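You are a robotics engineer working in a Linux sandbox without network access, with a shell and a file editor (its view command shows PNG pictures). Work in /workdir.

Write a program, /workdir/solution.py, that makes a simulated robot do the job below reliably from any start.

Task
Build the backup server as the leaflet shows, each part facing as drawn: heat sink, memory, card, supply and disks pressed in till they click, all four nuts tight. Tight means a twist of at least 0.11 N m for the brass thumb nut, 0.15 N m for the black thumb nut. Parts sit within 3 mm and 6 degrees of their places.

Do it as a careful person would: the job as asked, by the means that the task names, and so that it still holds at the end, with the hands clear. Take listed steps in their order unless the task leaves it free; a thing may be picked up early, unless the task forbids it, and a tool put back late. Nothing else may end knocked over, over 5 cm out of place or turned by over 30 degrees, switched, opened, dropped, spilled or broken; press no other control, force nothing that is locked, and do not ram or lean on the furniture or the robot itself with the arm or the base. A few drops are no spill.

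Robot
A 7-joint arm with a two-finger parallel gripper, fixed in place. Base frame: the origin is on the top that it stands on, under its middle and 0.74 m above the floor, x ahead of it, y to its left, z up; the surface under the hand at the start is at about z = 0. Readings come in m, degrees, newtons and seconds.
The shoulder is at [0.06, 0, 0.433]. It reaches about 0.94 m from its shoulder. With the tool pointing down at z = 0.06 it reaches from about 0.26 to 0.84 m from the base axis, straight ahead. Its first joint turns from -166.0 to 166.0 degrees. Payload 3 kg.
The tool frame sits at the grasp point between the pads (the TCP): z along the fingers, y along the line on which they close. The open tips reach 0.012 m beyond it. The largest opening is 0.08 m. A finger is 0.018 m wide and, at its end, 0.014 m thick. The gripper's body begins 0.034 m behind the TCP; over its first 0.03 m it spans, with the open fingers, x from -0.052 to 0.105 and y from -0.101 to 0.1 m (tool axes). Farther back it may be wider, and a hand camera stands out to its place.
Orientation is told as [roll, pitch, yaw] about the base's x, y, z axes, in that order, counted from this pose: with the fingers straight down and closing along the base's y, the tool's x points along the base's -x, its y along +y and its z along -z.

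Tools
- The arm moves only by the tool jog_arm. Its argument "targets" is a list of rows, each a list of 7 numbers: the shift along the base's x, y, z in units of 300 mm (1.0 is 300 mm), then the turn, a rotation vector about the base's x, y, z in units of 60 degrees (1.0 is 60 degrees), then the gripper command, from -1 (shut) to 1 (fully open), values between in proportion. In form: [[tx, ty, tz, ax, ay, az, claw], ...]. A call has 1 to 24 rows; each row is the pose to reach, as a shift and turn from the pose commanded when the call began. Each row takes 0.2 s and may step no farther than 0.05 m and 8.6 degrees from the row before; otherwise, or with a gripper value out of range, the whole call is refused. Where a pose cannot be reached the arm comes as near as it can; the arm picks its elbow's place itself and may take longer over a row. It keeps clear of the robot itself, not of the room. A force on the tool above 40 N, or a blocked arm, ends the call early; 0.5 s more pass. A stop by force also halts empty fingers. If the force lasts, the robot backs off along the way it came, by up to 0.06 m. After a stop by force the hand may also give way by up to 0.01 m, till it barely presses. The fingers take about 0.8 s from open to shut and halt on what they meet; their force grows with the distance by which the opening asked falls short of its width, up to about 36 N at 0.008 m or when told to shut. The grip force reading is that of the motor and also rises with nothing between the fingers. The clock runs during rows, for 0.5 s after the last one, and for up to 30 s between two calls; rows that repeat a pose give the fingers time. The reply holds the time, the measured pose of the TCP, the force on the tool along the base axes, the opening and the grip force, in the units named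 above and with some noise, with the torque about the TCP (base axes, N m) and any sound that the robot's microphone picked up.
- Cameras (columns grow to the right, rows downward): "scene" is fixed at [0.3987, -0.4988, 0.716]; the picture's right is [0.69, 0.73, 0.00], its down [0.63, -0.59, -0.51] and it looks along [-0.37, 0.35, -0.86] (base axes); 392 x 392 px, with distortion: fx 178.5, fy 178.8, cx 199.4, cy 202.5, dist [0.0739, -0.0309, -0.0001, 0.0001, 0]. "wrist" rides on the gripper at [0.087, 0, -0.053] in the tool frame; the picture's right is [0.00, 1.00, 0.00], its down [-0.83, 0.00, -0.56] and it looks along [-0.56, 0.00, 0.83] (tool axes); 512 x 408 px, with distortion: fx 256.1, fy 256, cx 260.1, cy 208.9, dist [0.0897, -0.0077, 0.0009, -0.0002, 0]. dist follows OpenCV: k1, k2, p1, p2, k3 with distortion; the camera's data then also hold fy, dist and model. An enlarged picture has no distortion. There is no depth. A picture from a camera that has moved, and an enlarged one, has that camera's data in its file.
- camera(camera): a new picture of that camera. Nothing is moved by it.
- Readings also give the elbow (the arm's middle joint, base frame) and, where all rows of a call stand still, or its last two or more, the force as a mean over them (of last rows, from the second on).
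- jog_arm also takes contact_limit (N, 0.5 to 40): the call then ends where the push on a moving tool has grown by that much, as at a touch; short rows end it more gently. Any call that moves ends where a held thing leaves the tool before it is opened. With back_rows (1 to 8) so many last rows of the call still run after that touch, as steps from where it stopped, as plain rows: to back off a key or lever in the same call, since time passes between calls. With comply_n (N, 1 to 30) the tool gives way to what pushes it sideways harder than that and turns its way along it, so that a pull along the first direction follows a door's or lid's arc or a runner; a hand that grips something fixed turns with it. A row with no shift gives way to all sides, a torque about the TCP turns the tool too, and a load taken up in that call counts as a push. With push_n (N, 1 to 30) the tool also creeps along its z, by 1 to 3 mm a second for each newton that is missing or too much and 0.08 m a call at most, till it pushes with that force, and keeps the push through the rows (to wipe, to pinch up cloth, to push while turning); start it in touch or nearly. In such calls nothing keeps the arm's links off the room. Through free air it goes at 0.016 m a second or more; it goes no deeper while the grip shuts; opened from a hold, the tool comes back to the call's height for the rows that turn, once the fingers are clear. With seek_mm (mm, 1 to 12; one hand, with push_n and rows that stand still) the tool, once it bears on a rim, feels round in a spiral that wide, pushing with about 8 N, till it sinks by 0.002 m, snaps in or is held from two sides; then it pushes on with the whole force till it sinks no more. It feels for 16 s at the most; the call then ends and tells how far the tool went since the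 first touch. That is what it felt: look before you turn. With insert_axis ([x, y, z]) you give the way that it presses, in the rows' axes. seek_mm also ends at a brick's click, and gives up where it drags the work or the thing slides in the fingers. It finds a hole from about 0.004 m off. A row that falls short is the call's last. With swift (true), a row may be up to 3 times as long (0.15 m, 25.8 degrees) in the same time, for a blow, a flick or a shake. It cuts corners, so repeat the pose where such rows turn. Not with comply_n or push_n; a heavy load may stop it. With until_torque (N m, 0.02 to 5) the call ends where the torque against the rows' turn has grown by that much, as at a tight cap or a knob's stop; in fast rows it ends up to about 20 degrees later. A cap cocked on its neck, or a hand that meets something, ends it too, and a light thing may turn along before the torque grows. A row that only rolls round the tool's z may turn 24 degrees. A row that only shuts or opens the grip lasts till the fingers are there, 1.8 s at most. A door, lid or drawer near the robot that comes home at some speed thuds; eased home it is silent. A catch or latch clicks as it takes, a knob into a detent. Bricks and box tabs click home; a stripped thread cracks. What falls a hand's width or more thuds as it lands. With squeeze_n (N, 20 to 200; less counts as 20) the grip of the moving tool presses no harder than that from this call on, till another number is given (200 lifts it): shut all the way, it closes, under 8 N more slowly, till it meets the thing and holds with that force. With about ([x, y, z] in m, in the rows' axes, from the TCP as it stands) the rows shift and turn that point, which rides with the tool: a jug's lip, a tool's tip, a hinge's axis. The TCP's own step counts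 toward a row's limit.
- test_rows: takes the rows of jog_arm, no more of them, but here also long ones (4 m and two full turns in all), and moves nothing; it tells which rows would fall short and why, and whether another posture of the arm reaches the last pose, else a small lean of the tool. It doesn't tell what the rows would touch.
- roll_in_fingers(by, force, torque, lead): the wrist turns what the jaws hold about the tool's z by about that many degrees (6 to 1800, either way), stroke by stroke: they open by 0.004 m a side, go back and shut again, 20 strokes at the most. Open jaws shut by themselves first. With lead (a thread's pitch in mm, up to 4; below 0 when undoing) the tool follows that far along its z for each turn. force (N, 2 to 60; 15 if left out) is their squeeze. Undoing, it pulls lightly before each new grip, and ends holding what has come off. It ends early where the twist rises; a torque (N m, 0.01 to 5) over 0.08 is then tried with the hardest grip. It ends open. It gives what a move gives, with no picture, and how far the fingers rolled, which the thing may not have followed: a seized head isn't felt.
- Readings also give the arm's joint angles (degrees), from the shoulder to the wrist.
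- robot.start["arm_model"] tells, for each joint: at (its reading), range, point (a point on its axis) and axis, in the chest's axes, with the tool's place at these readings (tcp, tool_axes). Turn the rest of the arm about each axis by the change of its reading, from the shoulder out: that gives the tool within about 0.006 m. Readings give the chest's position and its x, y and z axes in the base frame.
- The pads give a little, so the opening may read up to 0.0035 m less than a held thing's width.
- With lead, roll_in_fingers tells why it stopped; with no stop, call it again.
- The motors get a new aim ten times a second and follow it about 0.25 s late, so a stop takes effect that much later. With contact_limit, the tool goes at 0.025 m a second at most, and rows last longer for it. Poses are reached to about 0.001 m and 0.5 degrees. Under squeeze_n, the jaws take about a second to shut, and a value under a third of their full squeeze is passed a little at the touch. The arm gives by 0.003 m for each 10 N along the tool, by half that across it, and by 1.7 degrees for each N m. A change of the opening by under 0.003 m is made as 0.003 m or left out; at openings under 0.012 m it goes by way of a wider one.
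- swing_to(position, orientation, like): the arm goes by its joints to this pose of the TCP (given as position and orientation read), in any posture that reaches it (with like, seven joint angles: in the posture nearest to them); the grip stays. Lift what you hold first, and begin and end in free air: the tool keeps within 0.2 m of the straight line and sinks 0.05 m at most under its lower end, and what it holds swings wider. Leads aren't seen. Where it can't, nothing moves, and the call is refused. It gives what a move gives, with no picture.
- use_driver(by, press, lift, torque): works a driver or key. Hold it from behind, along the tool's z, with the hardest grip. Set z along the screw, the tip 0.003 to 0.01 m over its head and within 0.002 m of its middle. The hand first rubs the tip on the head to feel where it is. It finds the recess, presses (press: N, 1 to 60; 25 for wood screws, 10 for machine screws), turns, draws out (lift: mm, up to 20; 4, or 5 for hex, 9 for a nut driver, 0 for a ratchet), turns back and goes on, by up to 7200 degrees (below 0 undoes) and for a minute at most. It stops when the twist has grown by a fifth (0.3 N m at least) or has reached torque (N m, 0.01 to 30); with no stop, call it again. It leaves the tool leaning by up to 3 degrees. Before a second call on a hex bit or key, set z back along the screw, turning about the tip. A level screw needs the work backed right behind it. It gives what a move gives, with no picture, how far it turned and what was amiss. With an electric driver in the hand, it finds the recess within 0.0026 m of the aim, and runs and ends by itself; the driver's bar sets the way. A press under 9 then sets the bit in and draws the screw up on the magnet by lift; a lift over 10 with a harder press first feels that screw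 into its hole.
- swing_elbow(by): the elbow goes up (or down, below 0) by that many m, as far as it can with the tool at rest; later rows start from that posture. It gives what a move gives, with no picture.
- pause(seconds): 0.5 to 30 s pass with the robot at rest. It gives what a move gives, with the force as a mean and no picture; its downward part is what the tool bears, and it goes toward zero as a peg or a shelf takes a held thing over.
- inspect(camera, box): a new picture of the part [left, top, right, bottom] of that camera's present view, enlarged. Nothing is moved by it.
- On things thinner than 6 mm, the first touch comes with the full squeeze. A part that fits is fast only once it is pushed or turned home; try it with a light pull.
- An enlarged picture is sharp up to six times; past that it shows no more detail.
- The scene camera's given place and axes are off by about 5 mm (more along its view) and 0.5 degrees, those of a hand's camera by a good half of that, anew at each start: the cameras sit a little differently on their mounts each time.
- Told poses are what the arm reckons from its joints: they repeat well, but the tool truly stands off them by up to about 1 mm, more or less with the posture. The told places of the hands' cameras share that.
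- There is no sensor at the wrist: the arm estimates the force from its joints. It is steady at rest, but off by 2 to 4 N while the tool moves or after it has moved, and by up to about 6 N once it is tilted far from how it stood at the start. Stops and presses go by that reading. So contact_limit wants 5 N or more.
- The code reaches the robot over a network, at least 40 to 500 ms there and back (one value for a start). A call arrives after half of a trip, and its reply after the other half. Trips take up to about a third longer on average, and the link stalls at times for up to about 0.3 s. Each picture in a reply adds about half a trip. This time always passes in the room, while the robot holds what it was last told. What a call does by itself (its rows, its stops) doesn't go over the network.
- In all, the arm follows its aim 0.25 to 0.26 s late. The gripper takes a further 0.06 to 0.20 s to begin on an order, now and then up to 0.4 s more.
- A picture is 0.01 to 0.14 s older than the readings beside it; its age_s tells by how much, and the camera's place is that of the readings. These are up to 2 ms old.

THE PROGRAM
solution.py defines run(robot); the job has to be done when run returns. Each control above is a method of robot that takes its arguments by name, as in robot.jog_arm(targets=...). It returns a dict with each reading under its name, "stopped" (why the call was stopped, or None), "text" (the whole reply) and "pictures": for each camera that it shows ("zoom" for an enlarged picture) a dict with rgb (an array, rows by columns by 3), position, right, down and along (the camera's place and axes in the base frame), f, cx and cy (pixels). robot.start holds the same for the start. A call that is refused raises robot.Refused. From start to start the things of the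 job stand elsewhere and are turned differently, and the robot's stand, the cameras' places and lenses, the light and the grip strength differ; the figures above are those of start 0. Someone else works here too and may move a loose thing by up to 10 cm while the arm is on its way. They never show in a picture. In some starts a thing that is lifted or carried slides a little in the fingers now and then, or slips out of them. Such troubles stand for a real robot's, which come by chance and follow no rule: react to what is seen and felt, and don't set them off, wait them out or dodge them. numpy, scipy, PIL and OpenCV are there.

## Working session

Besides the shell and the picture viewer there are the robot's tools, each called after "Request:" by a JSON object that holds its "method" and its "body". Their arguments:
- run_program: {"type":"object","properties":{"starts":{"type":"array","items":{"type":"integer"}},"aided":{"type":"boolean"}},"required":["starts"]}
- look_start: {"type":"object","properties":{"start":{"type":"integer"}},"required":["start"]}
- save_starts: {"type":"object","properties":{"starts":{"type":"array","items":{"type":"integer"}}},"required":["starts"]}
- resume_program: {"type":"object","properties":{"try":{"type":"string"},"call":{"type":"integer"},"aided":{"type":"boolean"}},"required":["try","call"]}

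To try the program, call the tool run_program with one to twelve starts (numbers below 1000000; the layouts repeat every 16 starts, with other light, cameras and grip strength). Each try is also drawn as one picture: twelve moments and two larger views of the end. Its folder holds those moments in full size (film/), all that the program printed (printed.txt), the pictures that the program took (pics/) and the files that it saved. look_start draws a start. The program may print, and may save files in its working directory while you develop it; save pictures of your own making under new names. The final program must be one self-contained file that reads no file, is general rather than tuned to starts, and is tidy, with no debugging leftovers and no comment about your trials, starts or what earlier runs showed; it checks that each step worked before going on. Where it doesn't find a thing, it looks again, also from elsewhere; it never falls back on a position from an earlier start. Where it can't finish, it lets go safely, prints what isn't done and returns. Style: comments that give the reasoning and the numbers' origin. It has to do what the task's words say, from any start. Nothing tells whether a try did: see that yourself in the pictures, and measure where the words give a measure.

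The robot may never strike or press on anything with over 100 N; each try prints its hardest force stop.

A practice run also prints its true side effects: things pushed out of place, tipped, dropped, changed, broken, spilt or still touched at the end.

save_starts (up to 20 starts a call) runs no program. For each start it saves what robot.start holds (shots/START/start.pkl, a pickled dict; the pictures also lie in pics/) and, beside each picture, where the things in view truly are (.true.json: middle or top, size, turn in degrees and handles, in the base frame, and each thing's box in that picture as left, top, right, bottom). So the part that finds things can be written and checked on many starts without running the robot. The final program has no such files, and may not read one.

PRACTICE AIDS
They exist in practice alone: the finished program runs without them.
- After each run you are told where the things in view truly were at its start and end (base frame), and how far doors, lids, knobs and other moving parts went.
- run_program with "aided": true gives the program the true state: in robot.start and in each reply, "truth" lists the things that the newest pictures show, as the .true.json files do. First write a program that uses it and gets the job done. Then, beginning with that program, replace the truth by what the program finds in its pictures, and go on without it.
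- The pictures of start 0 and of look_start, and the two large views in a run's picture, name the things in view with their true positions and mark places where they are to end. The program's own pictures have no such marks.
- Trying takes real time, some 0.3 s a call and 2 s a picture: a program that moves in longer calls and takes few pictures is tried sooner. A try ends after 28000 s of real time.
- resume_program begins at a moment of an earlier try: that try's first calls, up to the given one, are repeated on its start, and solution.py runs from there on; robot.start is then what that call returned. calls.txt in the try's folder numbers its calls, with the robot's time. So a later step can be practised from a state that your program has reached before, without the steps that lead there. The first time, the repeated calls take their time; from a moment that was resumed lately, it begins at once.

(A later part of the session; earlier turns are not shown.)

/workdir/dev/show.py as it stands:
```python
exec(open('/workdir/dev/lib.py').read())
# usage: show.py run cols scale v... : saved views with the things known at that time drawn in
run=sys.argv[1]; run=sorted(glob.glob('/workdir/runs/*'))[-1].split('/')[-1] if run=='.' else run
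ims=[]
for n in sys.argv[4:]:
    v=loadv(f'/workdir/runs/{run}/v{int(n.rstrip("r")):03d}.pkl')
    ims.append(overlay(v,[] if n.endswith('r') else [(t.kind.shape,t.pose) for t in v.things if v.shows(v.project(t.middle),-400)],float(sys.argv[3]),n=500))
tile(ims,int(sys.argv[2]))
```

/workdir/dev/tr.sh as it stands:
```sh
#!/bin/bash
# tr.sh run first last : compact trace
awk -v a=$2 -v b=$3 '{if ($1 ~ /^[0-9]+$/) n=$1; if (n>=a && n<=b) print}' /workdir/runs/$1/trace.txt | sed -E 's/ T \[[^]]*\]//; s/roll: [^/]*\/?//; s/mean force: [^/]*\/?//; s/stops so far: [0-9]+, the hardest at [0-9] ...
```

```bash
cd /workdir && for s in 0 1 2; do echo "== $s"; sed -n '/== checkpoint 17 /,$p' runs/034_start$s/log.txt | grep -v "^    [ s]" | cut -c1-170 | head -48; done
```

```text
== 0
== checkpoint 17 920 cpu 117.27 t 1612.00 MB 276
choose black thumb nut 5.99 cost 0.00 width 22.50 lean 0 yaw 0 31
swing [ -59.   20.   42.  147.  144.  -22. -166.] 6
  examine v137 black thumb nut [0.83, 0.83, 0.27, 0.82, 0.27, 0.82] [ 139.39 -390.81    8.49] 0 0.00
pick black thumb nut off plan [-0.23  0.16  0.36] [-0.01 -0.01  2.09]
  gripped 21.50 [ 0.22 -0.09  0.21]
swing [ -48.   26.  -20.  148.   53.   11. -119.] 6
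  load v138 0.78 [-0.43 -0.15  0.2 ] [-0.01  0.22 -0.18]
  base v139 0.68 0.68 [-0.11  0.21  0.07] [-0.08 -0.12 -0.05]
  lowered [-0.14  0.08  6.38] [1.9 0.5 0.2]
  seated v140 0.83 [ 0.01  0.2  -0.1 ] [-0.18  0.19 -0.16]
turning 4.66 cost 0.00 lean 0 yaw 0 room 60
  base v141 0.69 0.69 [ 0.07 -0.14 -0.34] [0.   0.03 0.06]
  nut v142 0.81 [-0.23  0.07  6.43]
    0 120 -0.09 [0.9 1.7 1.4] 21.70 None
    0 120 0.00 [0.5 0.  0.6] 21.20 None
    0 120 0.04 [-3.2  4.3 -0.9] 21.50 None
    0 120 -0.05 [-1.2 -0.1  0.2] 21.70 None
    0 120 0.19 [ 0.7 -1.  -0.2] 21.20 None
    0 120 -0.01 [-0.4  0.8 -0.1] 21.70 None
    0 120 0.00 [ 1.3 -0.5 -1.1] 21.70 None
    0 120 0.02 [-1.7  1.8 -1.4] 21.20 None
    0 60 0.09 [ 0.4  0.  -0.5] 21.70 stopped in row 8: the torque grew by the amount asked; the c
    0 120 -0.01 [ 0.2 -1.1  4.2] 21.20 None
    0 120 0.08 [-0.4 -1.3 -0.3] 21.50 None
    0 120 0.09 [ 0.4 -1.6 -0.8] 21.70 None
    0 120 -0.01 [-2.4 -2.2  6.1] 21.20 None
    0 120 0.03 [ 1.5  0.3 -0.4] 21.50 None
    0 120 -0.06 [-1.5  4.6 -2.1] 21.70 None
    0 120 -0.02 [-3.5  3.1  3.4] 21.20 None
  base v143 0.71 0.71 [-0.15  0.43  0.39] [ 0.02  0.05 -0.1 ]
  nut v144 0.79 [-0.29 -0.03  1.42]
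    0 120 0.04 [-2.5 -4.2  3.4] 21.50 None
    0 120 0.10 [-3.2  0.7  3.3] 21.70 None
    0 93 -0.42 [ 0.7 -0.5  1.3] 21.20 stopped in row 13: the torque grew by the amount asked; the 
    0 27 -0.13 [-1.   1.9  9.7] 21.20 stopped in row 5: the torque grew by the amount asked; the c
    0 3 -0.28 [ 2.2 -5.5 -7.1] 21.70 stopped in row 2: the torque grew by the amount asked; the c
  base v145 0.69 0.69 [-0.04 -0.02  0.4 ] [-0.01  0.08  0.01]
  nut v146 0.77 [-0.5  -0.37  1.48]
TROUBLE 1030 the black thumb nut is not down on its seat yet
turning 4.75 cost 0.00 lean 0 yaw 0 room 60
  base v147 0.66 0.66 [-0.29 -0.29  1.08] [-0.05  0.24  0.08]
  nut v148 0.67 [ 0.14 -1.48  2.53]
    0 120 0.08 [ 0.4 -1.1 -1.1] 21.70 None
    0 30 0.01 [-0.4  2.5  7.7] 21.20 stopped in row 6: the torque grew by the amount asked; the c
    0 30 0.05 [ 0.9 -4.4 -3.3] 21.20 stopped in row 6: the torque grew by the amount asked; the c
    0 2 0.18 [ 1.2 -3.1 -4.6] 21.70 stopped in row 2: the torque grew by the amount asked; the c
  base v149 0.50 0.49 [ 0.78 -1.36  0.17] [0.33 0.23 0.32]
== 1
== checkpoint 17 1043 cpu 175.73 t 1657.90 MB 309
choose black thumb nut 5.99 cost 0.00 width 22.50 lean 0 yaw 3 31
  examine v146 black thumb nut [0.83, 0.83, 0.26, 0.82, 0.26, 0.82] [ 174.69 -385.66    8.42] -1 0.00
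pick black thumb nut off plan [0.32 0.01 0.28] [ 0.01 -0.   -0.04]
  gripped 21.70 [-0.09  0.57 -0.12]
swing [  11.   69.  -66.  144.   96.   59. -129.] 6
  load v147 0.78 [-0.05  0.78 -0.1 ] [-0.19  0.25  0.05]
  base v148 0.62 0.62 [-0.31 -0.    0.05] [-0.18 -0.18 -0.02]
  lowered [0.01 0.38 6.27] [ 2.  -0.5  3.5]
  seated v149 0.77 [-0.06  0.5  -0.06] [0.28 0.22 0.46]
turning 4.68 cost 0.00 lean 0 yaw 3 room 60
  base v150 0.66 0.66 [ 0.2  -0.03  0.03] [ 0.02 -0.02 -0.02]
  nut v151 0.75 [-0.07  0.18  6.23]
    0 120 0.21 [-1.1 -1.8  2.1] 21.30 None
    0 32 0.15 [ 0.3 -0.7  8.6] 21.70 stopped in row 5: the torque grew by the amount asked; the c
    0 120 0.00 [-0.2 -5.5  1. ] 21.70 None
    0 101 0.14 [-0.7 -0.6  1.4] 21.50 stopped in row 13: the torque grew by the amount asked; the 
    0 120 0.00 [-3.3 -3.7  2.7] 21.70 None
    0 120 0.16 [-2.  -4.8 -0.3] 21.00 None
    0 120 0.17 [-3.  -4.1  3.4] 21.50 None
    0 120 0.11 [ 0.2 -3.8 -0.3] 21.70 None
    0 120 0.03 [-0.7 -5.2  1. ] 21.00 None
    0 120 0.22 [-1.2 -4.4  4. ] 21.50 None
    0 120 0.05 [-2.4 -3.2  0.6] 21.70 None
    0 120 0.04 [-2.6 -3.9  1.7] 21.00 None
    0 120 -0.16 [-2.2 -5.   4.2] 21.50 None
    0 120 0.10 [-3.9 -6.   1.2] 21.70 None
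    0 120 0.15 [-5.5  0.   4. ] 21.00 None
    0 120 0.10 [-3.4  0.9  8.7] 21.50 None
  base v152 0.63 0.62 [-0.73  0.7  -0.05] [-0.02 -0.05 -0.17]
  nut v153 0.76 [-0.09  0.08  1.47]
    0 121 0.25 [-2.  -3.9  0.2] 21.70 None
    0 120 -0.06 [-2.8 -3.9  1. ] 21.00 None
    0 116 -0.18 [-1.4 -1.6  1. ] 21.00 stopped in row 15: the torque grew by the amount asked; the 
    0 29 -0.03 [ 2.1 -2.4 -5.1] 21.00 stopped in row 5: the torque grew by the amount asked; the c
    0 0 0.09 [ 0.4 -5.5 -2.4] 21.30 stopped in row 2: the torque grew by the amount asked; the c
  base v154 0.64 0.64 [-1.12  0.6   0.05] [-0.04 -0.01 -0.18]
  nut v155 0.75 [-0.42 -0.06  1.84]
TROUBLE 1145 the black thumb nut is not down on its seat yet
turning 4.78 cost 0.00 lean 0 yaw 3 room 60
  base v156 0.64 0.64 [-0.2  -0.21  0.57] [-0.02 -0.02 -0.06]
  nut v157 0.71 [-1.54 -0.2   4.45]
    0 1 0.33 [1.5 0.8 1.6] 21.00 stopped in row 2: the torque grew by the amount asked; the c
    0 1 -0.03 [-1.9  3.5 12.9] 21.00 stopped in row 2: the torque grew by the amount asked; the c
    0 3 -0.09 [ 0.1 -2.6 -3.9] 21.00 stopped in row 2: the torque grew by the amount asked; the c
  base v158 0.59 0.60 [-3.25  0.73  1.03] [ 0.07 -0.32 -0.38]
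  nut v159 0.36 [-0.87 -0.05  7.34]
TROUBLE 1170 the black thumb nut is not down on its seat yet
== 2
== checkpoint 17 1031 cpu 192.89 t 1557.00 MB 284
choose black thumb nut 4.86 cost 0.93 width 22.50 lean 8 yaw -63 590
  examine v146 black thumb nut [0.8, 0.8, 0.28, 0.78, 0.28, 0.77] [ 194.85 -330.62    8.38] 2 0.00
pick black thumb nut off plan [ 0.55 -0.63  0.39] [-0.02 -0.   -0.13]
  gripped 22.00 [-0.4   0.12  0.08]
swing [ 14.  56. -63. 148.  82.  51. -62.] 6
  load v147 0.66 [-0.45  0.3  -0.04] [ 0.34 -0.14  0.14]
  base v148 0.68 0.68 [-0.19 -0.17  0.46] [ 0.01  0.07 -0.  ]
  lowered [0.04 0.35 5.5 ] [ 2.1 -1.2  0.5]
  seated v149 0.64 [-0.01  0.55 -0.36] [-0.3   0.12 -0.14]
turning 4.22 cost 1.47 lean 40 yaw -33 room 60
swing [  80.  -21.  -98.  161.  144.  -26. -102.] 6
  base v150 0.68 0.68 [-0.58  0.12  0.09] [-0.05 -0.23  0.03]
  nut v151 0.53 [0.3  0.38 5.53]
    0 120 0.01 [ 0.4 -0.3  2. ] 21.10 None
    0 120 0.10 [ 0.8 -5.8  0.3] 21.70 None
    0 120 0.15 [ 2.  -4.4 -1.7] 21.70 None
    0 120 0.15 [ 2.7 -3.6  0.1] 21.10 None
    0 120 0.03 [ 1.1 -3.   1.2] 21.70 None
    0 120 -0.07 [-0.5  0.3  0.3] 22.00 None
    0 120 0.14 [ 1.3  0.3 -0.5] 21.10 None
    0 121 0.17 [ 1.6 -4.9 -1.9] 21.70 None
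    0 120 0.03 [-3.1 -1.9  0. ] 22.00 None
    0 120 0.06 [-2.7 -2.  -0.7] 21.10 None
    0 120 0.08 [-0.8 -4.6  0.3] 21.40 None
    0 120 0.03 [-1.8 -1.8 -0.2] 22.00 None
    0 113 0.17 [ 2.8 -0.6  1. ] 21.10 stopped in row 15: the torque grew by the amount asked; the 
    0 120 0.10 [ 1.4  3.5 -0.6] 21.10 None
    0 120 0.06 [2.9 2.  0.5] 22.00 None
    0 45 0.00 [-0.7 -0.6  1. ] 21.70 stopped in row 7: the torque grew by the amount asked; the c
  base v152 0.68 0.68 [-0.27 -0.15  0.31] [-0.05 -0.01 -0.04]
  nut v153 0.55 [0.09 0.05 1.13]
    0 120 -0.07 [2.5 4.7 0.5] 21.10 None
    0 120 0.03 [0.3 3.2 0.5] 21.70 None
    0 90 0.11 [-1.   2.6  2.3] 21.70 stopped in row 13: the torque grew by the amount asked; the 
    0 20 -0.41 [ 1.4 -3.5  1.6] 21.10 stopped in row 4: the torque grew by the amount asked; the c
  base v154 0.69 0.69 [-0.13  0.11  1.01] [-0.1   0.06  0.01]
  nut v155 0.49 [-0.5  -1.08  3.05]
TROUBLE 1149 the black thumb nut is not down on its seat yet
turning 4.25 cost 1.47 lean 40 yaw -18 room 60
  base v156 0.61 0.60 [-0.79 -1.03  1.35] [ 0.14 -0.04 -0.06]
  nut v157 0.43 [-1.86 -3.48  8.76]
    0 2 -0.20 [ 1.6 -2.3  0.3] 21.10 stopped in row 2: the torque grew by the amount asked; the c
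    0 2 0.08 [-1.5 -4.5 -0.6] 21.10 stopped in row 2: the torque grew by the amount asked; the c
    0 4 -0.21 [ 0.6 -2.5  1. ] 21.10 stopped in row 2: the torque grew by the amount asked; the c
  base v158 0.56 0.56 [-3.17 -0.76  2.04] [-0.07 -0.39 -0.21]
  nut v159 0.08 [-1.66 -1.86  8.46]
TROUBLE 1177 the black thumb nut is not seen on its stud
```

```bash
cd /workdir && grep -h "heard" runs/034_start{0,1,2,7,13}/trace.txt | grep -v snap | sed 's/.*heard/heard/' | sort | uniq -c; dev/tr.sh 034_start2 1132 1180 250; python3 dev/show.py 034_start2 3 1 151 153 155 157 159 161
```

```text
      2 heard: pop
      1 heard: pop / stops so far: 1, the hardest at 45 N
1132 v152
1133 v153
1134 jog_arm 6 t 1782.9 [238.5 -78.6 151.9] [0.0, 39.9, -33.2] F [0.6, -2.0, 0.5] w 0.0298 0.0 q [ 63 46 -72 160 54 72 -36] | 
1135 jog_arm 5 {'contact_limit': 7} t 1784.5 [229.4 -73.4 141.1] [0.0, 39.9, -33.2] F [1.0, -1.8, -0.1] w 0.0298 0.0 q [ 62 46 -69 161 56 70 -37] | 
1136 jog_arm 12 t 1787.9 [230.3 -69.6 141. ] [-0.2, 39.8, 26.5] F [0.7, -1.1, -0.4] w 0.0211 27.8 q [ 89 45 -65 167 46 49 -59] | 
1137 jog_arm 15 {'until_torque': 0.31} t 1791.4 [227.2 -74.3 140.6] [0.3, 40.0, -93.0] F [2.5, 4.7, 0.5] w 0.0211 27.9 q [ 46 43 -73 168 79 79 -15] | 
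1138 jog_arm 19 t 1797.0 [230.4 -69.8 140.4] [-0.2, 39.7, 26.7] F [-1.2, -1.9, -0.9] w 0.0217 27.5 q [ 89 46 -64 168 47 49 -59] | 
1139 jog_arm 15 {'until_torque': 0.31} t 1800.6 [227.1 -74.8 140.1] [0.2, 40.0, -93.2] F [0.3, 3.2, 0.5] w 0.0217 27.9 q [ 46 42 -73 168 79 78 -15] | 
1140 jog_arm 19 t 1805.5 [230.2 -69.7 140.5] [-0.6, 39.7, 26.6] F [0.2, -2.7, 0.9] w 0.022 28.1 q [ 89 46 -64 168 47 49 -59] | 
1141 jog_arm 15 {'until_torque': 0.31} t 1809.8 [228.6 -73.4 139.9] [-0.1, 40.2, -62.7] F [-1.0, 2.6, 2.3] w 0.0217 27.6 q [ 53 46 -70 162 66 77 -26] | stopped in row 13: the torque grew by the amount asked
1142 jog_arm 15 t 1814.0 [230.5 -69.4 139.9] [-0.1, 39.7, 26.7] F [0.0, 0.1, 3.3] w 0.0217 27.9 q [ 89 46 -64 167 47 49 -59] | 
1143 jog_arm 15 {'until_torque': 0.31} t 1815.3 [231.3 -70.6 139.6] [-0.1, 39.8, 6.4] F [1.4, -3.5, 1.6] w 0.0211 28.0 q [ 80 47 -66 163 49 59 -52] | stopped in row 4: the torque grew by the amount asked
1144 jog_arm 2 t 1816.5 [231.3 -70.6 139.5] [-0.1, 39.8, 6.7] F [-0.4, -2.9, 0.1] w 0.0291 0.1 q [ 80 47 -66 164 49 58 -52] | 
1145 jog_arm 6 t 1818.2 [230.1 -73.4 140.1] [0.0, 39.7, -32.9] F [-0.9, -1.4, 1.0] w 0.0291 0.0 q [ 63 47 -69 161 57 71 -37] | 
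1146 jog_arm 5 t 1819.8 [240.4 -80.1 155.1] [0.0, 39.7, -32.7] F [-0.2, -1.1, 0.2] w 0.0291 0.0 q [ 64 46 -73 160 54 73 -36] | 
1147 jog_arm 3 t 1820.9 [256.7 -90.9 178.2] [0.0, 39.6, -32.7] F [-2.1, -1.8, 1.2] w 0.0291 0.1 q [ 66 47 -78 157 50 76 -35] | 
1148 v154
1149 v155
1150 test_rows would fall short: row 1 (row 1: joint 4 at its end (1 is at the shoulder); short by 0.019 m and 48.0 degrees; other)
1151 test_rows would fall short: row 1 (row 1: joint 4 at its end (1 is at the shoulder); short by 0.019 m and 48.0 degrees; other)
1152 test_rows would fall short: row 1 (row 1: joint 4 at its end (1 is at the shoulder); short by 0.019 m and 48.0 degrees; other)
1153 test_rows would fall short: row 1 (row 1: joint 4 at its end (1 is at the shoulder); short by 0.018 m and 46.0 degrees; other)
1157 jog_arm 2 t 1837.9 [256.6 -90.8 178.1] [0.0, 39.6, -32.7] F [-2.0, -2.1, 1.3] w 0.0291 0.0 q [ 66 47 -78 157 50 76 -35] | 
1159 jog_arm 11 t 1841.0 [261.4 -82.2 180.2] [0.0, 40.4, -18.1] F [-1.6, -1.9, -2.0] w 0.0291 0.2 q [ 72 46 -78 157 45 73 -40] | 
1161 jog_arm 3 t 1842.2 [261.3 -82.2 180.2] [0.0, 40.4, -18.1] F [-1.6, -1.8, -2.0] w 0.0291 0.1 q [ 72 46 -78 157 45 73 -40] | 
1162 v156
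1163 v157
1164 jog_arm 6 t 1844.5 [239.2 -75.5 154.6] [0.5, 40.2, -17.8] F [2.0, -2.0, 0.5] w 0.0291 0.0 q [ 70 46 -72 160 50 69 -42] | 
1165 jog_arm 5 {'contact_limit': 7} t 1846.0 [230.5 -72.5 143.1] [0.4, 40.2, -17.8] F [2.0, -3.3, 1.0] w 0.0291 0.1 q [ 69 46 -68 161 52 67 -43] | 
1166 jog_arm 12 t 1849.5 [229.6 -68.8 143.2] [0.2, 39.9, 42.0] F [0.9, -1.8, 0.8] w 0.0211 28.1 q [ 96 44 -63 171 46 42 -65] | 
1167 jog_arm 15 {'until_torque': 0.31} t 1850.3 [230.1 -68.4 143.2] [0.0, 40.0, 40.1] F [1.6, -2.3, 0.3] w 0.0211 28.6 q [ 96 44 -64 171 45 42 -63] | stopped in row 2: the torque grew by the amount asked
1168 jog_arm 5 t 1852.4 [229.3 -69.1 143.1] [0.4, 39.8, 42.0] F [2.0, -3.7, -1.2] w 0.0211 28.2 q [ 96 44 -63 171 45 42 -64] | 
1169 jog_arm 15 {'until_torque': 0.31} t 1853.3 [229.2 -69.3 143. ] [0.4, 39.9, 39.7] F [-1.5, -4.5, -0.6] w 0.0211 28.4 q [ 95 44 -64 170 45 43 -64] | stopped in row 2: the torque grew by the amount asked
1170 jog_arm 5 t 1855.4 [230.1 -68.4 142.9] [0.5, 39.9, 42.2] F [-1.4, -1.5, 0.5] w 0.0211 27.9 q [ 96 44 -63 171 45 42 -64] | 
1171 jog_arm 15 {'until_torque': 0.31} t 1856.3 [230.3 -68.8 142.5] [0.4, 40.0, 38.3] F [0.6, -2.5, 1.0] w 0.0211 28.1 q [ 94 44 -64 170 44 44 -62] | stopped in row 2: the torque grew by the amount asked
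1172 jog_arm 2 t 1857.5 [230.3 -68.8 142.4] [0.4, 40.0, 38.3] F [-0.5, -2.4, -0.6] w 0.0291 0.0 q [ 94 44 -64 170 44 44 -62] | 
1173 jog_arm 8 t 1859.6 [230.7 -72. 142.9] [0.0, 40.0, -18.3] F [0.1, -1.1, -0.6] w 0.0291 0.0 q [ 69 46 -68 161 52 67 -42] | 
1174 jog_arm 5 t 1861.1 [242.6 -76.1 158. ] [0.0, 40.1, -18.1] F [-0.9, -2.1, -0.5] w 0.0291 0.1 q [ 70 46 -73 160 49 69 -41] | 
1175 jog_arm 3 t 1862.3 [260.8 -82. 179.9] [0.0, 40.1, -18.1] F [-0.8, -1.9, -0.4] w 0.0291 0.2 q [ 72 46 -78 158 45 73 -39] | 
1176 v158
1177 v159
1178 jog_arm 2 t 1893.6 [260.8 -82. 179.9] [0.0, 40.1, -18.1] F [-0.8, -2.0, -0.4] w 0.0291 0.1 q [ 72 46 -78 158 45 73 -39] | 
1179 test_rows would fall short: row 6, 7, 8, 9, 10, 11, 12, 13, 14, 15, 16, 17 (row 6: joint 4 at its end (1 is at the shoulder); short by 0.007 m and 15.0 degrees; other)
1180 test_rows would fall short: row 5, 6, 7, 8, 9, 10, 11, 12, 13, 14, 15, 16, 17 (row 5: joint 4 at its end (1 is at the shoulder); short by 0.003 m and 9.0 degrees; other)
```

View /tmp/m.png

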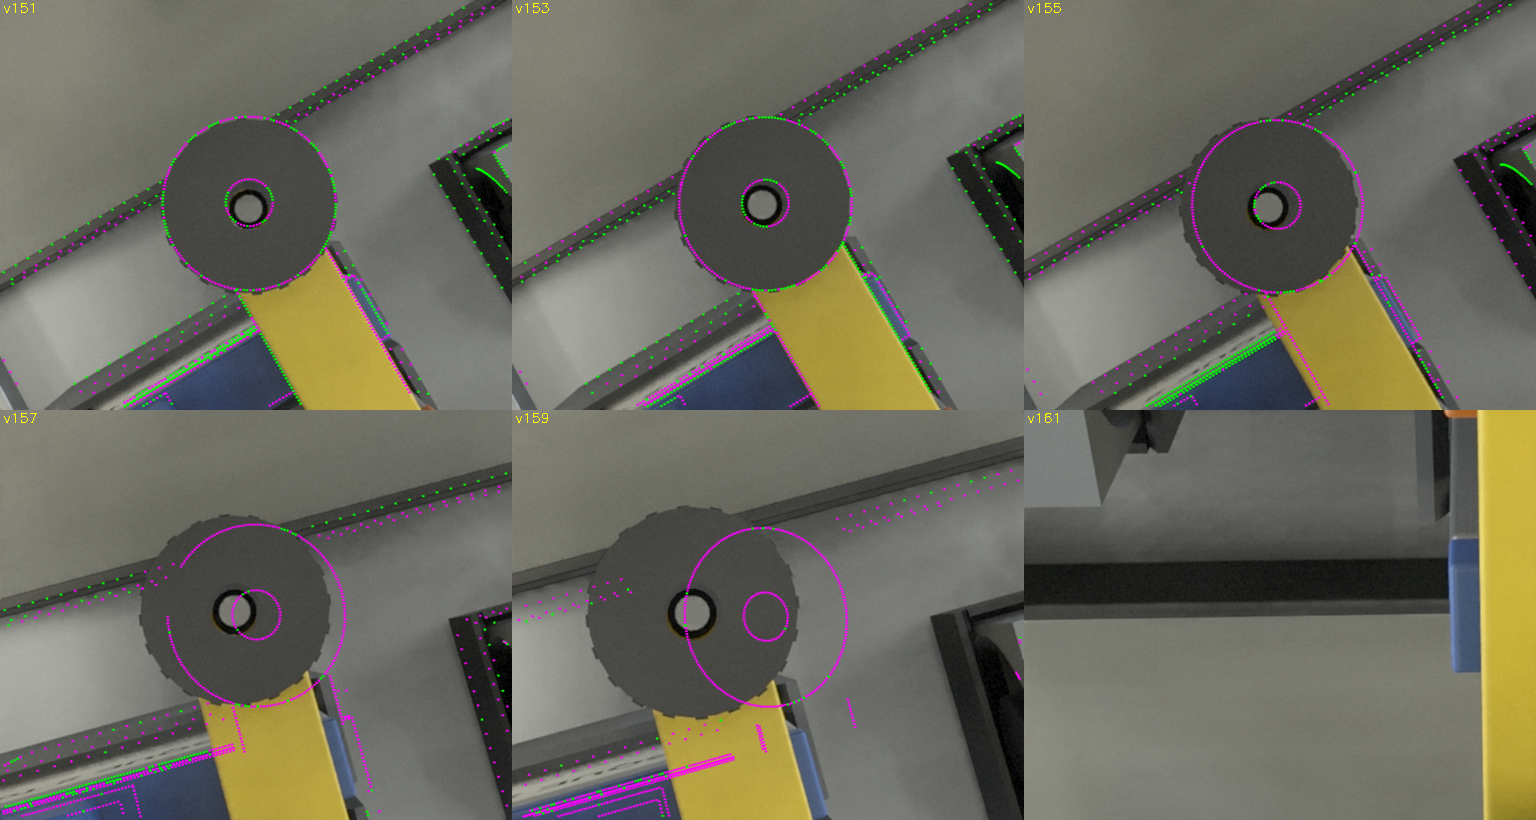

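```bash
cd /workdir && export OPENBLAS_NUM_THREADS=1 && python3 - <<'E'
import numpy as np
for cp in ('0','5','10','14','16','17'):
    st=eval(open(f'runs/034_start2/cp_{cp}.txt').read()); R=np.array(st['things'][0][1][1]); print(cp,abs(R@R.T-np.eye(3)).max())
E
grep -B2 -A1 "heard: pop" runs/034_start*/trace.txt | cut -c6-330
```

```text
0 3.3306690738754696e-16
5 1.0397529504047043e-09
10 2.5265805547736164e-07
14 2.046519942600078e-05
16 0.00018417114587654382
17 0.0005524126662147522
034_start0/trace.txt-722 jog_arm 2 {} t 1321.0 [ 278.1 -148.8  161.5] [-0.1, 0.7, 0.7] F [0.2, 1.6, -1.9] T [-0.2, 0.02, 0.23] w 0.0699 35.8 q [ -62   18   38  151  141  -19 -168] | roll: [310.0, -70.0]
034_start0/trace.txt-723 jog_arm 17 {'contact_limit': 7} t 1325.2 [ 277.8 -149.1  102.5] [0.0, 0.5, 0.7] F [-1.2, 6.4, -13.9] T [0.85, -0.42, -0.08] w 0.0699 35.8 q [ -33   25   12  151  129   -7 -152] | roll: [310.0, -90.0] / heard: snap / stopped in row 17: the force on the tool changed by as much as was asked; the comman
034_start0/trace.txt:724 jog_arm 2 {} t 1326.3 [ 278.2 -150.   103.9] [-0.1, 0.6, 0.7] F [0.9, 1.6, -2.2] T [-0.46, -0.02, 0.02] w 0.0699 36.1 q [ -34   25   13  151  129   -8 -152] | roll: [310.0, -90.0] / heard: pop
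034_start0/trace.txt-725 jog_arm 2 {} t 1327.7 [ 278.2 -150.   103.9] [-0.1, 0.7, 0.7] F [0.9, 1.6, -0.8] T [-0.46, -0.01, 0.02] w 0.0751 0.0 q [ -34   25   13  151  129   -8 -152] | mean force: [0.92, 1.58, -1.11] / roll: [310.0, -90.0]

034_start1/trace.txt-835 jog_arm 2 {} t 1369.1 [ 262.2 -138.7  102.7] [-0.3, 0.3, 3.4] F [0.3, -3.7, -2.0] T [0.9, 0.04, -1.0] w 0.07 42.0 q [ -24   24    5  155  132   -3 -155] | roll: [310.0, -80.0] / stops so far: 1, the hardest at 45 N / stopped in row 2: the force on the tool passed its limit at 45 N (the readings are 
034_start1/trace.txt-836 test_rows every row is in reach
034_start1/trace.txt:837 jog_arm 7 {} t 1371.5 [ 278.2 -150.3  193.2] [-0.3, 0.3, 3.4] F [0.0, -0.4, -0.8] T [0.1, 0.08, 0.1] w 0.0698 42.4 q [ -82   16   57  152  144  -24 -176] | roll: [310.0, -60.0] / heard: pop / stops so far: 1, the hardest at 45 N
034_start1/trace.txt-838 test_rows every row is in reach

034_start13/trace.txt-1095 jog_arm 2 {} t 1696.6 [ 240.3 -120.7  180.4] [-0.4, -0.4, -176.8] F [1.1, 1.6, -2.9] T [-0.27, 0.16, -0.02] w 0.03 34.8 q [-80  11  56 160 148 -17   4] | roll: [130.0, -260.0]
034_start13/trace.txt-1096 jog_arm 17 {'contact_limit': 7} t 1700.5 [ 239.5 -121.   122.1] [0.0, -0.2, -177.1] F [-1.6, -2.1, -0.2] T [-0.86, 0.01, 0.05] w 0.03 35.3 q [-24  17   7 161 131  -3  29] | roll: [130.0, -270.0] / heard: snap / stopped in row 17: the force on the tool changed by as much as was asked; the commanded
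034_start13/trace.txt:1097 jog_arm 2 {} t 1701.7 [ 240.4 -120.8  123.9] [0.0, 0.0, -176.8] F [1.0, 1.5, -2.9] T [-0.35, 0.02, -0.11] w 0.03 35.1 q [-24  17   8 161 131  -3  29] | roll: [130.0, -270.0] / heard: pop
034_start13/trace.txt-1098 jog_arm 2 {} t 1702.9 [ 240.3 -120.8  123.9] [0.0, 0.0, -176.8] F [0.3, 1.6, -1.4] T [-0.29, 0.1, -0.09] w 0.034 0.1 q [-24  17   8 161 131  -3  29] | mean force: [0.42, 1.59, -1.93] / roll: [130.0, -270.0]
```

```bash
cd /workdir && sed -n '/== checkpoint 2 /,$p' runs/034_start9/log.txt | grep -v "^    [ s]" | cut -c1-170 | head -90
```

```text
== checkpoint 2 566 cpu 153.11 t 1199.60 MB 281
choose processor 3.01 cost 1.16 width 33.80 lean -8 yaw -178 692
  examine v079 processor [0.73, 0.73, 0.42, 0.41, 0.67, 0.42, 0.44, 0.67] [159.55 365.55  15.97] 0 0.10
pick processor off plan [-0.18  1.98  0.06] [-0.02  0.07  0.21]
  gripped 31.90 [-0.81  0.64  0.4 ]
TROUBLE 581 found no clear way to [ 0.2   -0.002  0.068]
TROUBLE 581 found no clear way to [ 0.2   -0.002  0.068]
  load v080 0.78 [0.47 1.55 1.24] [ 0.08 -0.73  0.09]
  lowered [-0.2  -0.44  1.43] [1.2 0.3 1.1]
choose processor 0.84 cost 1.16 width 33.80 lean -8 yaw -178 732
  examine v081 processor [0.71, 0.71, 0.68, 0.68] [314.6  333.43   8.38] 1 0.00
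pick processor off plan [-0.94 -0.54 -1.34] [-0.07 -0.01  0.44]
  gripped 31.90 [-0.05  0.55 -0.1 ]
swing [  96.   34.  -35.  140.   62.   30. -176.] 6
swing [  2.  25.  12. 159. 138.  -5.  53.] 6
swing [ 19.  22.  10. 164. 117.  -0.  90.] 6
TROUBLE 690 found no clear way to [ 0.201 -0.002  0.068]
swing [ 14.  23.  -1. 166. 114.   2.  77.] 6
  load v082 0.76 [0.58 0.99 0.7 ] [-0.08  0.18  0.68]
  lowered [-0.02 -0.07  0.49] [ 2.3 -1.4  1.2]
choose processor 3.86 cost 0.00 width 33.80 lean 0 yaw -119 230
  examine v083 processor [0.65, 0.65, 0.63, 0.63] [315.32 334.28   7.91] 1 0.00
pick processor off plan [-0.4  -0.08 -0.87] [-0.01 -0.02 -0.33]
  gripped 32.70 [ 0.18  0.42 -0.41]
  load v084 0.74 [0.48 0.01 0.31] [-0.29 -0.03  0.08]
  lowered [ 0.55 -0.77 -0.17] [0.9 0.2 2.2]
choose processor 3.73 cost 0.00 width 33.80 lean 0 yaw -59 262
  examine v085 processor [0.73, 0.74, 0.7, 0.7] [315.02 334.34   8.01] 62 0.00
pick processor off plan [-1.21  0.65 -0.1 ] [0.09 0.24 0.31]
  gripped 31.90 [-1.01  0.06  0.39]
  load v086 0.74 [0.46 0.99 1.13] [-0.3  -0.15  0.34]
  lowered [ 0.02 -0.67  0.65] [ 0.4 -0.6  1.4]
choose processor 3.85 cost 0.00 width 33.80 lean 0 yaw 2 216
  examine v087 processor [0.75, 0.75, 0.74, 0.74] [316.36 333.49   8.42] 121 0.00
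pick processor off plan [ 0.52 -0.37 -0.51] [ 0.38 -0.34 -0.39]
  gripped 31.90 [-0.26  0.11  0.38]
swing [   4.   36.   36.  142.  -70.   22. -198.] 6
  load v088 0.31 [-0.35  0.08  0.32] [-0.04  0.18  0.3 ]
  lowered [ 0.06 -0.01  0.64] [ 1.1 -0.4 -1.2]
choose processor 3.88 cost 0.00 width 33.80 lean 0 yaw 61 208
  examine v089 processor [0.25, 0.25, 0.25, 0.24] [316.41 334.47   8.81] -178 0.00
TROUBLE 813 the processor is no longer where it was
  examine v094 processor [0.75, 0.76, 0.67, 0.65, 0.53, 0.67, 0.66, 0.54] [317.55 335.84  -0.02] 2 0.00
  v094 processor 0.82 0.67 [318. 336.   3.] 2 0 True
choose processor 4.84 cost 0.00 width 33.80 lean 0 yaw 62 5
  examine v095 processor [0.01, 0.01, 0.01, 0.01, 0.01, 0.01, 0.01, 0.01] [312.14 335.6    8.01] 1 0.00
TROUBLE 833 the processor is no longer where it was
  examine v100 processor [0.68, 0.69, 0.59, 0.62, 0.53, 0.59, 0.61, 0.54] [339.98 276.01   8.24] 22 0.00
  v100 processor 0.81 0.62 [340. 276.  11.] 22 0 True
choose processor 4.15 cost 0.00 width 33.80 lean 0 yaw 22 271
  examine v101 processor [0.55, 0.55, 0.33, 0.53, 0.36, 0.32, 0.53, 0.36] [339.88 276.28   8.38] 22 0.00
pick processor off plan [-0.1   0.27  0.14] [-0.   -0.01  0.15]
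  gripped 31.90 [0.52 0.32 0.42]
  load v102 0.67 [ 0.04 -0.18  0.79] [-0.09 -0.08  0.32]
  lowered [0.07 0.17 0.69] [0.7 0.8 1.1]
choose processor 3.87 cost 0.00 width 33.80 lean 0 yaw 82 224
  examine v103 processor [0.5, 0.5, 0.45, 0.45] [315.9  334.95   8.59] 22 0.00
pick processor off plan [ 0.04  0.41 -0.37] [-0.26 -0.21 -0.04]
  gripped 31.90 [-0.1   0.15  0.51]
  load v104 0.76 [-0.31 -0.21 -0.09] [0.02 0.16 0.27]
  lowered [ 0.04 -0.37  0.02] [ 0.5 -0.4  0.5]
choose processor 3.78 cost 0.00 width 33.80 lean 0 yaw 142 244
  examine v105 processor [0.76, 0.76, 0.7, 0.68] [315.76 334.08   8.47] 82 0.00
pick processor off plan [0.01 0.07 0.17] [-0.21  0.11  0.07]
  gripped 31.90 [-0.66  0.12  0.33]
  load v106 0.72 [-1.04  0.1   0.61] [0.28 0.56 0.17]
  lowered [-0.28  0.07  0.59] [ 0.9 -1.3  0.8]
choose processor 3.88 cost 0.00 width 33.80 lean 0 yaw -158 204
  examine v107 processor [0.71, 0.71, 0.6, 0.61] [315.53 334.3    9.15] 142 1.50
pick processor off plan [0.01 0.1  0.27] [-1.31 -0.27  0.21]
  gripped 31.90 [ 0.87 -0.73  0.65]
  load v108 0.66 [-0.3  -0.4   0.23] [-0.6  -0.32  0.36]
  lowered [ 0.3  -0.13  1.21] [ 1.   0.5 -1.1]
choose processor 3.98 cost 0.00 width 33.80 lean 0 yaw -98 172
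  examine v109 processor [0.66, 0.67, 0.64, 0.64] [315.12 333.5    8.11] -158 0.00
pick processor off plan [-0.96 -0.8  -1.38] [-0.01 -0.17 -0.19]
  gripped 32.30 [ 0.09  0.8  -0.01]
  load v110 0.71 [-0.37 -0.35  0.91] [ 0.18 -0.04  0.47]
  lowered [-0.22  0.1   0.74] [1.7 0.4 0.1]
choose processor 3.86 cost 0.00 width 33.80 lean 0 yaw -38 193
  examine v111 processor [0.65, 0.63, 0.62, 0.62] [315.47 334.48   8.43] -99 0.00
pick processor off plan [ 0.07 -0.08 -0.59] [ 0.09  0.49 -0.61]
  gripped 31.90 [ 0.03 -0.48  0.07]
swing [  26.   29.   17.  145.  -48.   10. -173.] 6
  load v112 0.76 [-0.12  0.06 -1.87] [-0.45  0.59  0.35]
  lowered [0.21 0.06 0.87] [1.1 1.5 0.4]
TROUBLE 1014 no grip suits the processor
choose processor 3.91 cost 0.00 width 33.80 lean 0 yaw 22 208
  examine v113 processor [0.66, 0.64, 0.59, 0.59] [317.21 334.02   8.69] -38 0.00
pick processor off plan [ 1.2  -0.51 -0.47] [ 0.14 -0.22  0.28]
```

```bash
cd /workdir && dev/tr.sh 034_start1 830 850 260; echo; for s in 0 1 2 7 13; do grep -A2 "heard: snap" runs/034_start$s/trace.txt | awk -v s=$s '/heard: snap/{printf "\n%s ", s} !/^--/{ match($0,/\[ *-?[0-9.]+ +-?[0-9.]+ +-?[0-9.]+ *\]/); p=substr($0,RSTART,RLENGTH); match($0,/F \[[^]]*\]/); f=substr($0,RSTART,RLENGTH); k=($0~/push_n/)?"P":(($0~/contact_limit/)?"C":"-"); printf "%s %s %s | ", k,p,f }'; done | cut -c1-200
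```

```text
830 v118
831 jog_arm 4 t 1360.2 [ 262.2 -138.8 162.6] [0.2, 0.3, 2.9] F [1.3, -0.4, 0.7] w 0.0698 41.9 q [ -64 16 40 155 142 -17 -170] | 
832 jog_arm 17 {'contact_limit': 7} t 1364.2 [ 262.2 -139.2 104.6] [0.2, 0.3, 2.9] F [0.9, -0.9, 6.4] w 0.0698 42.0 q [ -28 23 8 155 131 -4 -154] | stopped in row 17: touch; the commanded pose now lies on the row's line, as far along as the tool got
833 jog_arm 6 {'push_n': 14, 'insert_axis': [0, 0, -1]} t 1366.1 [ 262.3 -139. 104.5] [0.1, 0.3, 2.9] F [0.6, -1.1, 11.4] w 0.0698 41.8 q [ -27 23 7 155 131 -4 -154] | 
834 jog_arm 6 {'push_n': 22, 'insert_axis': [0, 0, -1]} t 1368.0 [ 262.1 -138.8 102.9] [0.1, 0.3, 3.0] F [2.4, 4.7, 13.1] w 0.0698 41.7 q [ -26 24 6 155 131 -3 -154] | heard: snap
835 jog_arm 2 t 1369.1 [ 262.2 -138.7 102.7] [-0.3, 0.3, 3.4] F [0.3, -3.7, -2.0] w 0.07 42.0 q [ -24 24 5 155 132 -3 -155] | / stopped in row 2: the force on the tool passed its limit at 45 N 
837 jog_arm 7 t 1371.5 [ 278.2 -150.3 193.2] [-0.3, 0.3, 3.4] F [0.0, -0.4, -0.8] w 0.0698 42.4 q [ -82 16 57 152 144 -24 -176] | heard: pop / 
839 jog_arm 11 t 1374.8 [ 278.3 -150.4 190.7] [0.4, 0.3, 2.9] F [0.3, -0.2, 0.4] w 0.0698 41.8 q [ -82 17 57 151 144 -24 -176] | 
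841 jog_arm 4 t 1376.4 [ 262.1 -138.8 180.5] [0.4, 0.2, 3.0] F [1.0, -0.2, -0.1] w 0.0698 41.6 q [ -79 15 55 155 143 -20 -172] | 
842 v119
843 v120
844 jog_arm 4 t 1378.8 [ 261.9 -139. 162.9] [0.2, -0.1, 3.4] F [1.3, -0.4, -1.4] w 0.0698 41.8 q [ -70 16 47 156 135 -17 -163] | 
845 jog_arm 2 t 1379.9 [ 261.1 -139.9 162.2] [0.2, -0.1, 3.4] F [1.8, 0.0, -1.0] w 0.0698 41.9 q [ -70 16 47 157 135 -17 -163] | 
846 jog_arm 2 t 1381.0 [ 262.6 -139.7 162.1] [0.2, -0.1, 3.4] F [1.9, -0.3, -1.1] w 0.0698 42.3 q [ -69 17 47 156 135 -17 -163] | 
847 jog_arm 2 t 1382.1 [ 262.7 -140. 162.8] [0.2, -0.1, 3.4] F [1.9, -0.2, -1.6] w 0.0698 42.4 q [ -70 17 47 156 135 -17 -163] | 
848 jog_arm 2 t 1383.1 [ 260.9 -139.9 162.4] [0.2, -0.1, 3.4] F [2.6, -0.7, -1.3] w 0.0698 42.1 q [ -70 16 47 157 135 -17 -163] | 
849 jog_arm 2 t 1384.2 [ 260.9 -139.9 162.4] [0.2, -0.1, 3.4] F [2.6, -0.7, -1.2] w 0.0698 41.7 q [ -70 16 47 157 135 -17 -163] | 
850 jog_arm 17 {'contact_limit': 7} t 1388.3 [ 261.5 -139.6 103.9] [0.0, -0.2, 3.1] F [1.6, 4.6, -17.1] w 0.07 42.2 q [ -23 23 4 156 127 -2 -149] | heard: snap / / stopped in row 17: touch; the commanded pose now lies on the row's line, as far along as the too


0 P [251.6   1.5  56.7] F [2.0, -3.1, 12.9] | - [251.6   1.5  56.7] F [2.3, -2.8, 10.1] | - [251.6   1.5  56.6] F [1.9, -1.9, -1.6] | 
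0 P [310.1  50.   45.3] F [0.5, -3.8, 21.8] | - [310.1  50.   45.3] F [-0.8, -2.1, 19.0] | - [310.1  50.   45.3] F [0.7, 0.1, -0.9] | 
0 P [332.3  50.1  45.2] F [-2.0, -4.6, 21.5] | - [332.3  50.1  44.7] F [-1.0, -3.6, 16.6] | - [332.2  50.1  44.5] F [2.1, -0.5, 0.7] | 
0 P [265.6  85.5  59.4] F [0.9, -0.5, 22.5] | - [265.6  85.5  59.4] F [1.0, -0.3, 19.2] | - [265.6  85.5  59.3] F [0.8, -0.3, 0.2] | 
0 P [388.4  35.9  41.7] F [0.6, 3.5, 7.7] | - [388.2  35.9  41.3] F [-2.5, 2.9, 10.3] | - [388.2  35.9  41.3] F [2.3, -0.4, 0.2] | 
0 P [ 251.9 -149.3  103.4] F [-2.2, 0.3, 4.0] | - [ 251.9 -149.3  103.3] F [1.6, 1.5, 6.8] | - [ 251.9 -149.4  103.1] F [0.2, -1.0, -0.7] | 
0 C [ 277.8 -149.1  102.5] F [-1.2, 6.4, -13.9] | - [ 278.2 -150.   103.9] F [0.9, 1.6, -2.2] | - [ 278.2 -150.   103.9] F [0.9, 1.6, -0.8] | 
0 P [ 303.7 -149.8  101.5] F [0.0, 2.4, 11.9] | - [ 303.8 -149.9  101.5] F [-1.7, 8.7, 11.7] | - [ 303.7 -149.9  101.4] F [1.6, -0.1, -0.3] | 
0 P [ 329.5 -167.8  122. ] F [-3.1, 1.8, 12.2] | - [ 329.5 -167.9  121.9] F [-3.4, 5.1, 6.1] | - [ 329.5 -167.8  121.9] F [0.3, -0.8, -1.3] | 
0 P [ 356.  -167.6  122.2] F [-4.9, 4.5, 23.0] | - [ 355.9 -167.7  122.1] F [-2.4, 4.9, 13.9] | - [ 355.9 -167.7  122. ] F [1.1, 0.1, 0.1] | 
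0 P [ 381.2 -167.6  122.1] F [-4.3, -1.1, 20.6] | - [ 381.1 -167.7  122. ] F [-2.3, 3.9, 13.5] | - [ 381.1 -167.7  121.9] F [0.6, -1.1, -0.9] | 
0 - [ 226.1 -125.8  141.7] F [0.7, -0.5, 1.3] | - [ 225.9 -125.8  141. ] F [3.2, -4.8, -10.4] | - [ 225.8 -125.9  140.9] F [-1.0, 1.9, 9.7] | 
1 P [254.5  11.1  56.7] F [-0.3, 0.6, 10.2] | - [254.5  11.1  56.7] F [-0.8, 0.0, 12.0] | - [254.5  11.1  56.7] F [-0.2, 1.2, 0.5] | 
1 P [310.8  62.1  44.4] F [-0.9, 2.6, 21.7] | - [310.7  62.2  43.9] F [-0.1, -7.8, 22.1] | - [310.5  62.3  43.9] F [1.1, -0.4, -0.4] | 
1 P [334.   63.6  44.8] F [0.2, 0.1, 19.2] | - [334.   63.7  44.1] F [-2.7, -4.5, 19.4] | - [333.9  63.7  44. ] F [-0.4, 0.5, 0.4] | 
1 P [265.   95.7  60. ] F [1.9, -1.4, 13.5] | - [264.9  95.9  60. ] F [2.2, -0.7, 18.3] | - [264.9  95.9  59.9] F [1.3, -0.6, 2.2] | 
1 P [390.1  54.1  41.3] F [-1.0, 0.3, 8.9] | - [390.1  54.1  41.3] F [-2.1, 1.3, 10.5] | - [390.1  54.1  41.3] F [1.8, -0.6, -0.3] | 
1 P [ 262.1 -138.8  102.9] F [2.4, 4.7, 13.1] | - [ 262.2 -138.7  102.7] F [0.3, -3.7, -2.0] | -   | 
1 C [ 261.5 -139.6  103.9] F [1.6, 4.6, -17.1] | - [ 261.6 -140.1  104.5] F [0.6, 1.9, -16.7] | - [ 261.9 -140.8  104.9] F [0.3, 0.2, 1.0] | 
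1 C [ 287.2 -139.2  102.9] F [-1.4, 2.8, -1.2] | - [ 287.2 -139.2  102.9] F [-1.4, 0.8, 2.7] | - [ 287.3 -139.2  104.1] F [-0.3, 0.2, 0.8] | 
1 C [ 313.6 -137.9  101.9] F [0.6, 2.0, -10.1] | - [ 313.6 -137.7  101.9] F [2.5, -2.4, -16.7] | - [ 313.7 -137.7  101.9] F [0.7, 0.0, -0.5] | 
1 P [ 340.2 -154.3  120.8] F [-0.2, 6.8, 12.5] | - [ 340.2 -154.2  120.7] F [0.3, 4.0, 9.9] | - [ 340.2 -154.3  120.6] F [0.0, 0.1, 0.6] | 
1 P [ 365.7 -153.1  122.2] F [-2.5, 7.7, 26.0] | - [ 365.6 -153.   122. ] F [0.4, 0.8, 21.9] | - [ 365.6 -153.   121.9] F [2.2, -0.2, 2.0] | 
1 P [ 391.2 -151.8  121.9] F [-4.3, 3.4, 26.4] | - [ 391.2 -151.7  121.9] F [-1.5, -3.6, 11.4] | - [ 391.  -151.7  121.7] F [1.1, 0.1, 0.6] | 
2 P [259.3  53.5  56.5] F [-0.1, -4.1, 0.6] | - [259.3  53.5  56.5] F [1.3, 0.9, 1.1] | - [259.3  53.5  56.5] F [1.5, -2.2, 0.9] | 
2 P [319.2  98.7  44.9] F [1.2, 1.7, 10.7] | - [319.2  98.7  44.8] F [1.7, -4.4, 8.2] | - [319.2  98.6  44.8] F [1.5, -1.2, 0.8] | 
2 P [342.2  97.5  44.7] F [-0.8, -4.7, 17.0] | - [342.2  97.5  44.4] F [0.3, -3.2, 16.5] | - [342.2  97.5  44.4] F [1.6, -2.8, 1.8] | 
2 P [277.  136.1  60.5] F [-3.2, -1.8, 28.9] | - [277.  136.1  60.5] F [-3.0, -1.2, 28.7] | - [277.1 136.1  60.5] F [0.8, -2.0, 2.5] | 
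2 P [398.8  81.4  41.5] F [1.5, 0.7, 17.6] | - [398.8  81.4  41.5] F [0.7, 0.0, 14.3] | - [398.8  81.4  41.4] F [2.3, -1.2, 1.7] | 
2 P [ 250.1 -114.3  120.6] F [-3.2, 2.9, 22.6] | - [ 250.4 -114.3  120.5] F [-1.3, -4.2, -0.3] | - [ 250.4 -114.2  120.6] F [0.8, -2.1, -1.1] | 
2 C [277.  -97.5 102. ] F [0.7, -3.9, 3.2] | - [276.9 -97.6 102.3] F [-0.2, -4.1, 3.9] | - [276.9 -97.5 102.7] F [1.2, 0.0, -0.3] | 
2 C [302.9 -99.2 101.3] F [-1.1, -7.0, 7.3] | - [302.7 -99.2 101.3] F [-1.6, -2.0, -8.7] | - [302.4 -99.2 100.8] F [0.9, -2.4, -0.7] | 
2 P [ 329.5 -100.3  101.8] F [1.1, -0.2, 11.2] | - [ 329.5 -100.3  101.8] F [0.8, 1.9, 6.2] | - [ 329.5 -100.3  101.8] F [1.0, -1.0, 1.2] | 
2 P [ 354.  -119.7  121.4] F [0.5, 1.0, 21.3] | - [ 354.1 -119.7  121.2] F [-1.2, 4.0, 22.0] | - [ 354.  -119.6  121.2] F [1.2, -1.8, 0.9] | 
2 P [ 379.4 -121.   121.7] F [0.7, 0.3, 16.7] | - [ 379.4 -121.   121.6] F [-1.0, -1.2, 18.9] | - [ 379.3 -120.9  121.5] F [0.6, -1.6, 0.6] | 
7 P [218.6  62.7  52.6] F [-1.8, 1.3, 12.7] | - [218.6  62.7  52.6] F [-1.8, 1.5, 12.7] | - [218.6  62.7  52.6] F [-0.4, 0.4, -0.1] | 
7 P [274.4 109.6  44.5] F [-2.1, 2.2, 27.8] | - [274.4 109.6  44.5] F [-2.2, 2.1, 28.6] | - [274.4 109.5  44.5] F [0.0, 0.1, 2.4] | 
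7 P [296.7 109.   45.1] F [-2.6, 2.9, 30.3] | - [296.7 109.   45.1] F [-2.2, 2.6, 26.9] | - [296.7 109.   45.1] F [0.1, 0.9, 1.2] | 
7 P [231.2 146.8  59.9] F [-2.0, 0.9, 28.0] | - [231.3 146.8  59.8] F [-1.9, 0.9, 28.0] | - [231.2 146.8  59.8] F [-0.1, 0.8, 2.2] | 
7 P [353.8  94.6  40.7] F [-2.4, 1.0, 18.9] | - [353.9  94.5  40.4] F [-1.7, 1.2, 14.3] | - [354.1  94.3  40.1] F [0.1, -0.4, 0.1] | 
7 C [ 217.4 -105.8  123.2] F [-0.4, 5.3, -5.6] | - [ 217.4 -105.8  123.2] F [-1.2, 4.9, -4.7] | - [ 217.4 -105.8  123.1] F [-0.7, 2.6, 0.2] | 
7 C [ 239.8 -106.6  122.6] F [-2.2, 2.8, -15.8] | - [ 240.  -106.8  122.8] F [0.0, -2.2, -19.2] | - [ 240.  -106.8  123. ] F [-0.9, -0.4, -0.2] | 
7 C [266.6 -89.1 112.9] F [-1.5, 3.3, 4.0] | - [266.8 -89.2 113.3] F [-1.6, 4.0, 6.0] | - [267.  -89.4 113.7] F [-0.7, 1.3, -0.2] | 
7 P [292.4 -90.  101.8] F [-4.1, -1.6, 22.7] | - [292.  -90.1 101.3] F [-2.5, 7.0, -1.6] | - [292.1 -90.5 101.1] F [0.0, 0.1, -0.3] | 
7 C [317.7 -90.4 102.1] F [3.4, -0.9, -0.4] | - [317.7 -90.4 102.1] F [2.1, -0.9, -5.6] | - [317.7 -90.4 102.1] F [0.7, 0.3, 0.6] | 
7 P [ 343.7 -108.9  122.8] F [-0.1, 0.8, 20.4] | - [ 343.7 -108.9  122.8] F [-0.2, 0.8, 20.3] | - [ 343.8 -108.8  122.7] F [-0.8, 0.4, 0.9] | 
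13 P [204.3  46.5  58.6] F [1.1, -3.4, 7.0] | - [204.2  46.5  58.4] F [2.2, 2.2, 13.1] | - [204.1  46.5  58.3] F [-0.3, 1.4, -0.8] | 
13 P [260.3  97.1  45. ] F [1.1, -0.8, 22.2] | - [260.3  97.1  44.7] F [0.8, -2.1, 18.0] | - [260.2  97.1  44.7] F [0.1, 2.2, 1.0] | 
13 P [282.5  97.8  44.9] F [-0.3, -7.0, 11.9] | - [282.5  97.8  44.7] F [2.8, -2.2, 19.2] | - [282.4  97.8  44.7] F [1.1, 0.5, 0.0] | 
13 P [214.4 130.9  60. ] F [-0.4, 2.7, 11.1] | - [214.4 130.9  60. ] F [-0.4, 3.0, 10.0] | - [214.3 130.9  59.9] F [1.9, 1.6, -0.1] | 
13 P [340.9  88.4  40.9] F [-0.1, 0.9, 9.2] | - [340.9  88.4  40.7] F [0.0, 2.1, 6.3] | - [341.9  87.8  41. ] F [0.8, 0.5, 0.8] | 
13 P [ 211.3 -103.2  101. ] F [-4.3, -1.1, 4.7] | - [ 210.4 -103.3   99.7] F [-4.0, 7.8, 0.7] | - [ 209.7 -104.3   99.3] F [1.0, -0.2, -0.2] | 
13 C [ 239.5 -121.   122.1] F [-1.6, -2.1, -0.2] | - [ 240.4 -120.8  123.9] F [1.0, 1.5, -2.9] | - [ 240.3 -120.8  123.9] F [0.3, 1.6, -1.4] | 
13 C [ 265.  -102.   102.1] F [-2.0, 6.8, -9.4] | - [ 265.1 -102.   102.1] F [-0.9, 6.0, 2.8] | - [ 265.1 -102.   102.1] F [0.6, 2.2, -0.4] | 
13 C [ 290.9 -100.7  102.1] F [0.1, -2.5, -16.5] | - [ 291.  -100.7  102. ] F [-3.9, 8.3, 2.4] | - [ 291.  -100.6  101.8] F [-0.5, -0.4, -0.2] | 
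13 P [317.2 -99.1 101.7] F [-1.3, 7.2, 26.0] | - [317.  -99.1 101.3] F [-2.0, 10.0, 26.0] | - [317.  -99.2 101.2] F [0.2, 0.7, -0.2] | 
13 P [ 344.  -116.2  132.9] F [-2.0, 5.3, 18.7] | - [ 344.  -116.2  132.9] F [-2.4, 5.8, 19.7] | - [ 344.  -116.1  132.9] F [0.0, 0.2, 0.4] | 
```

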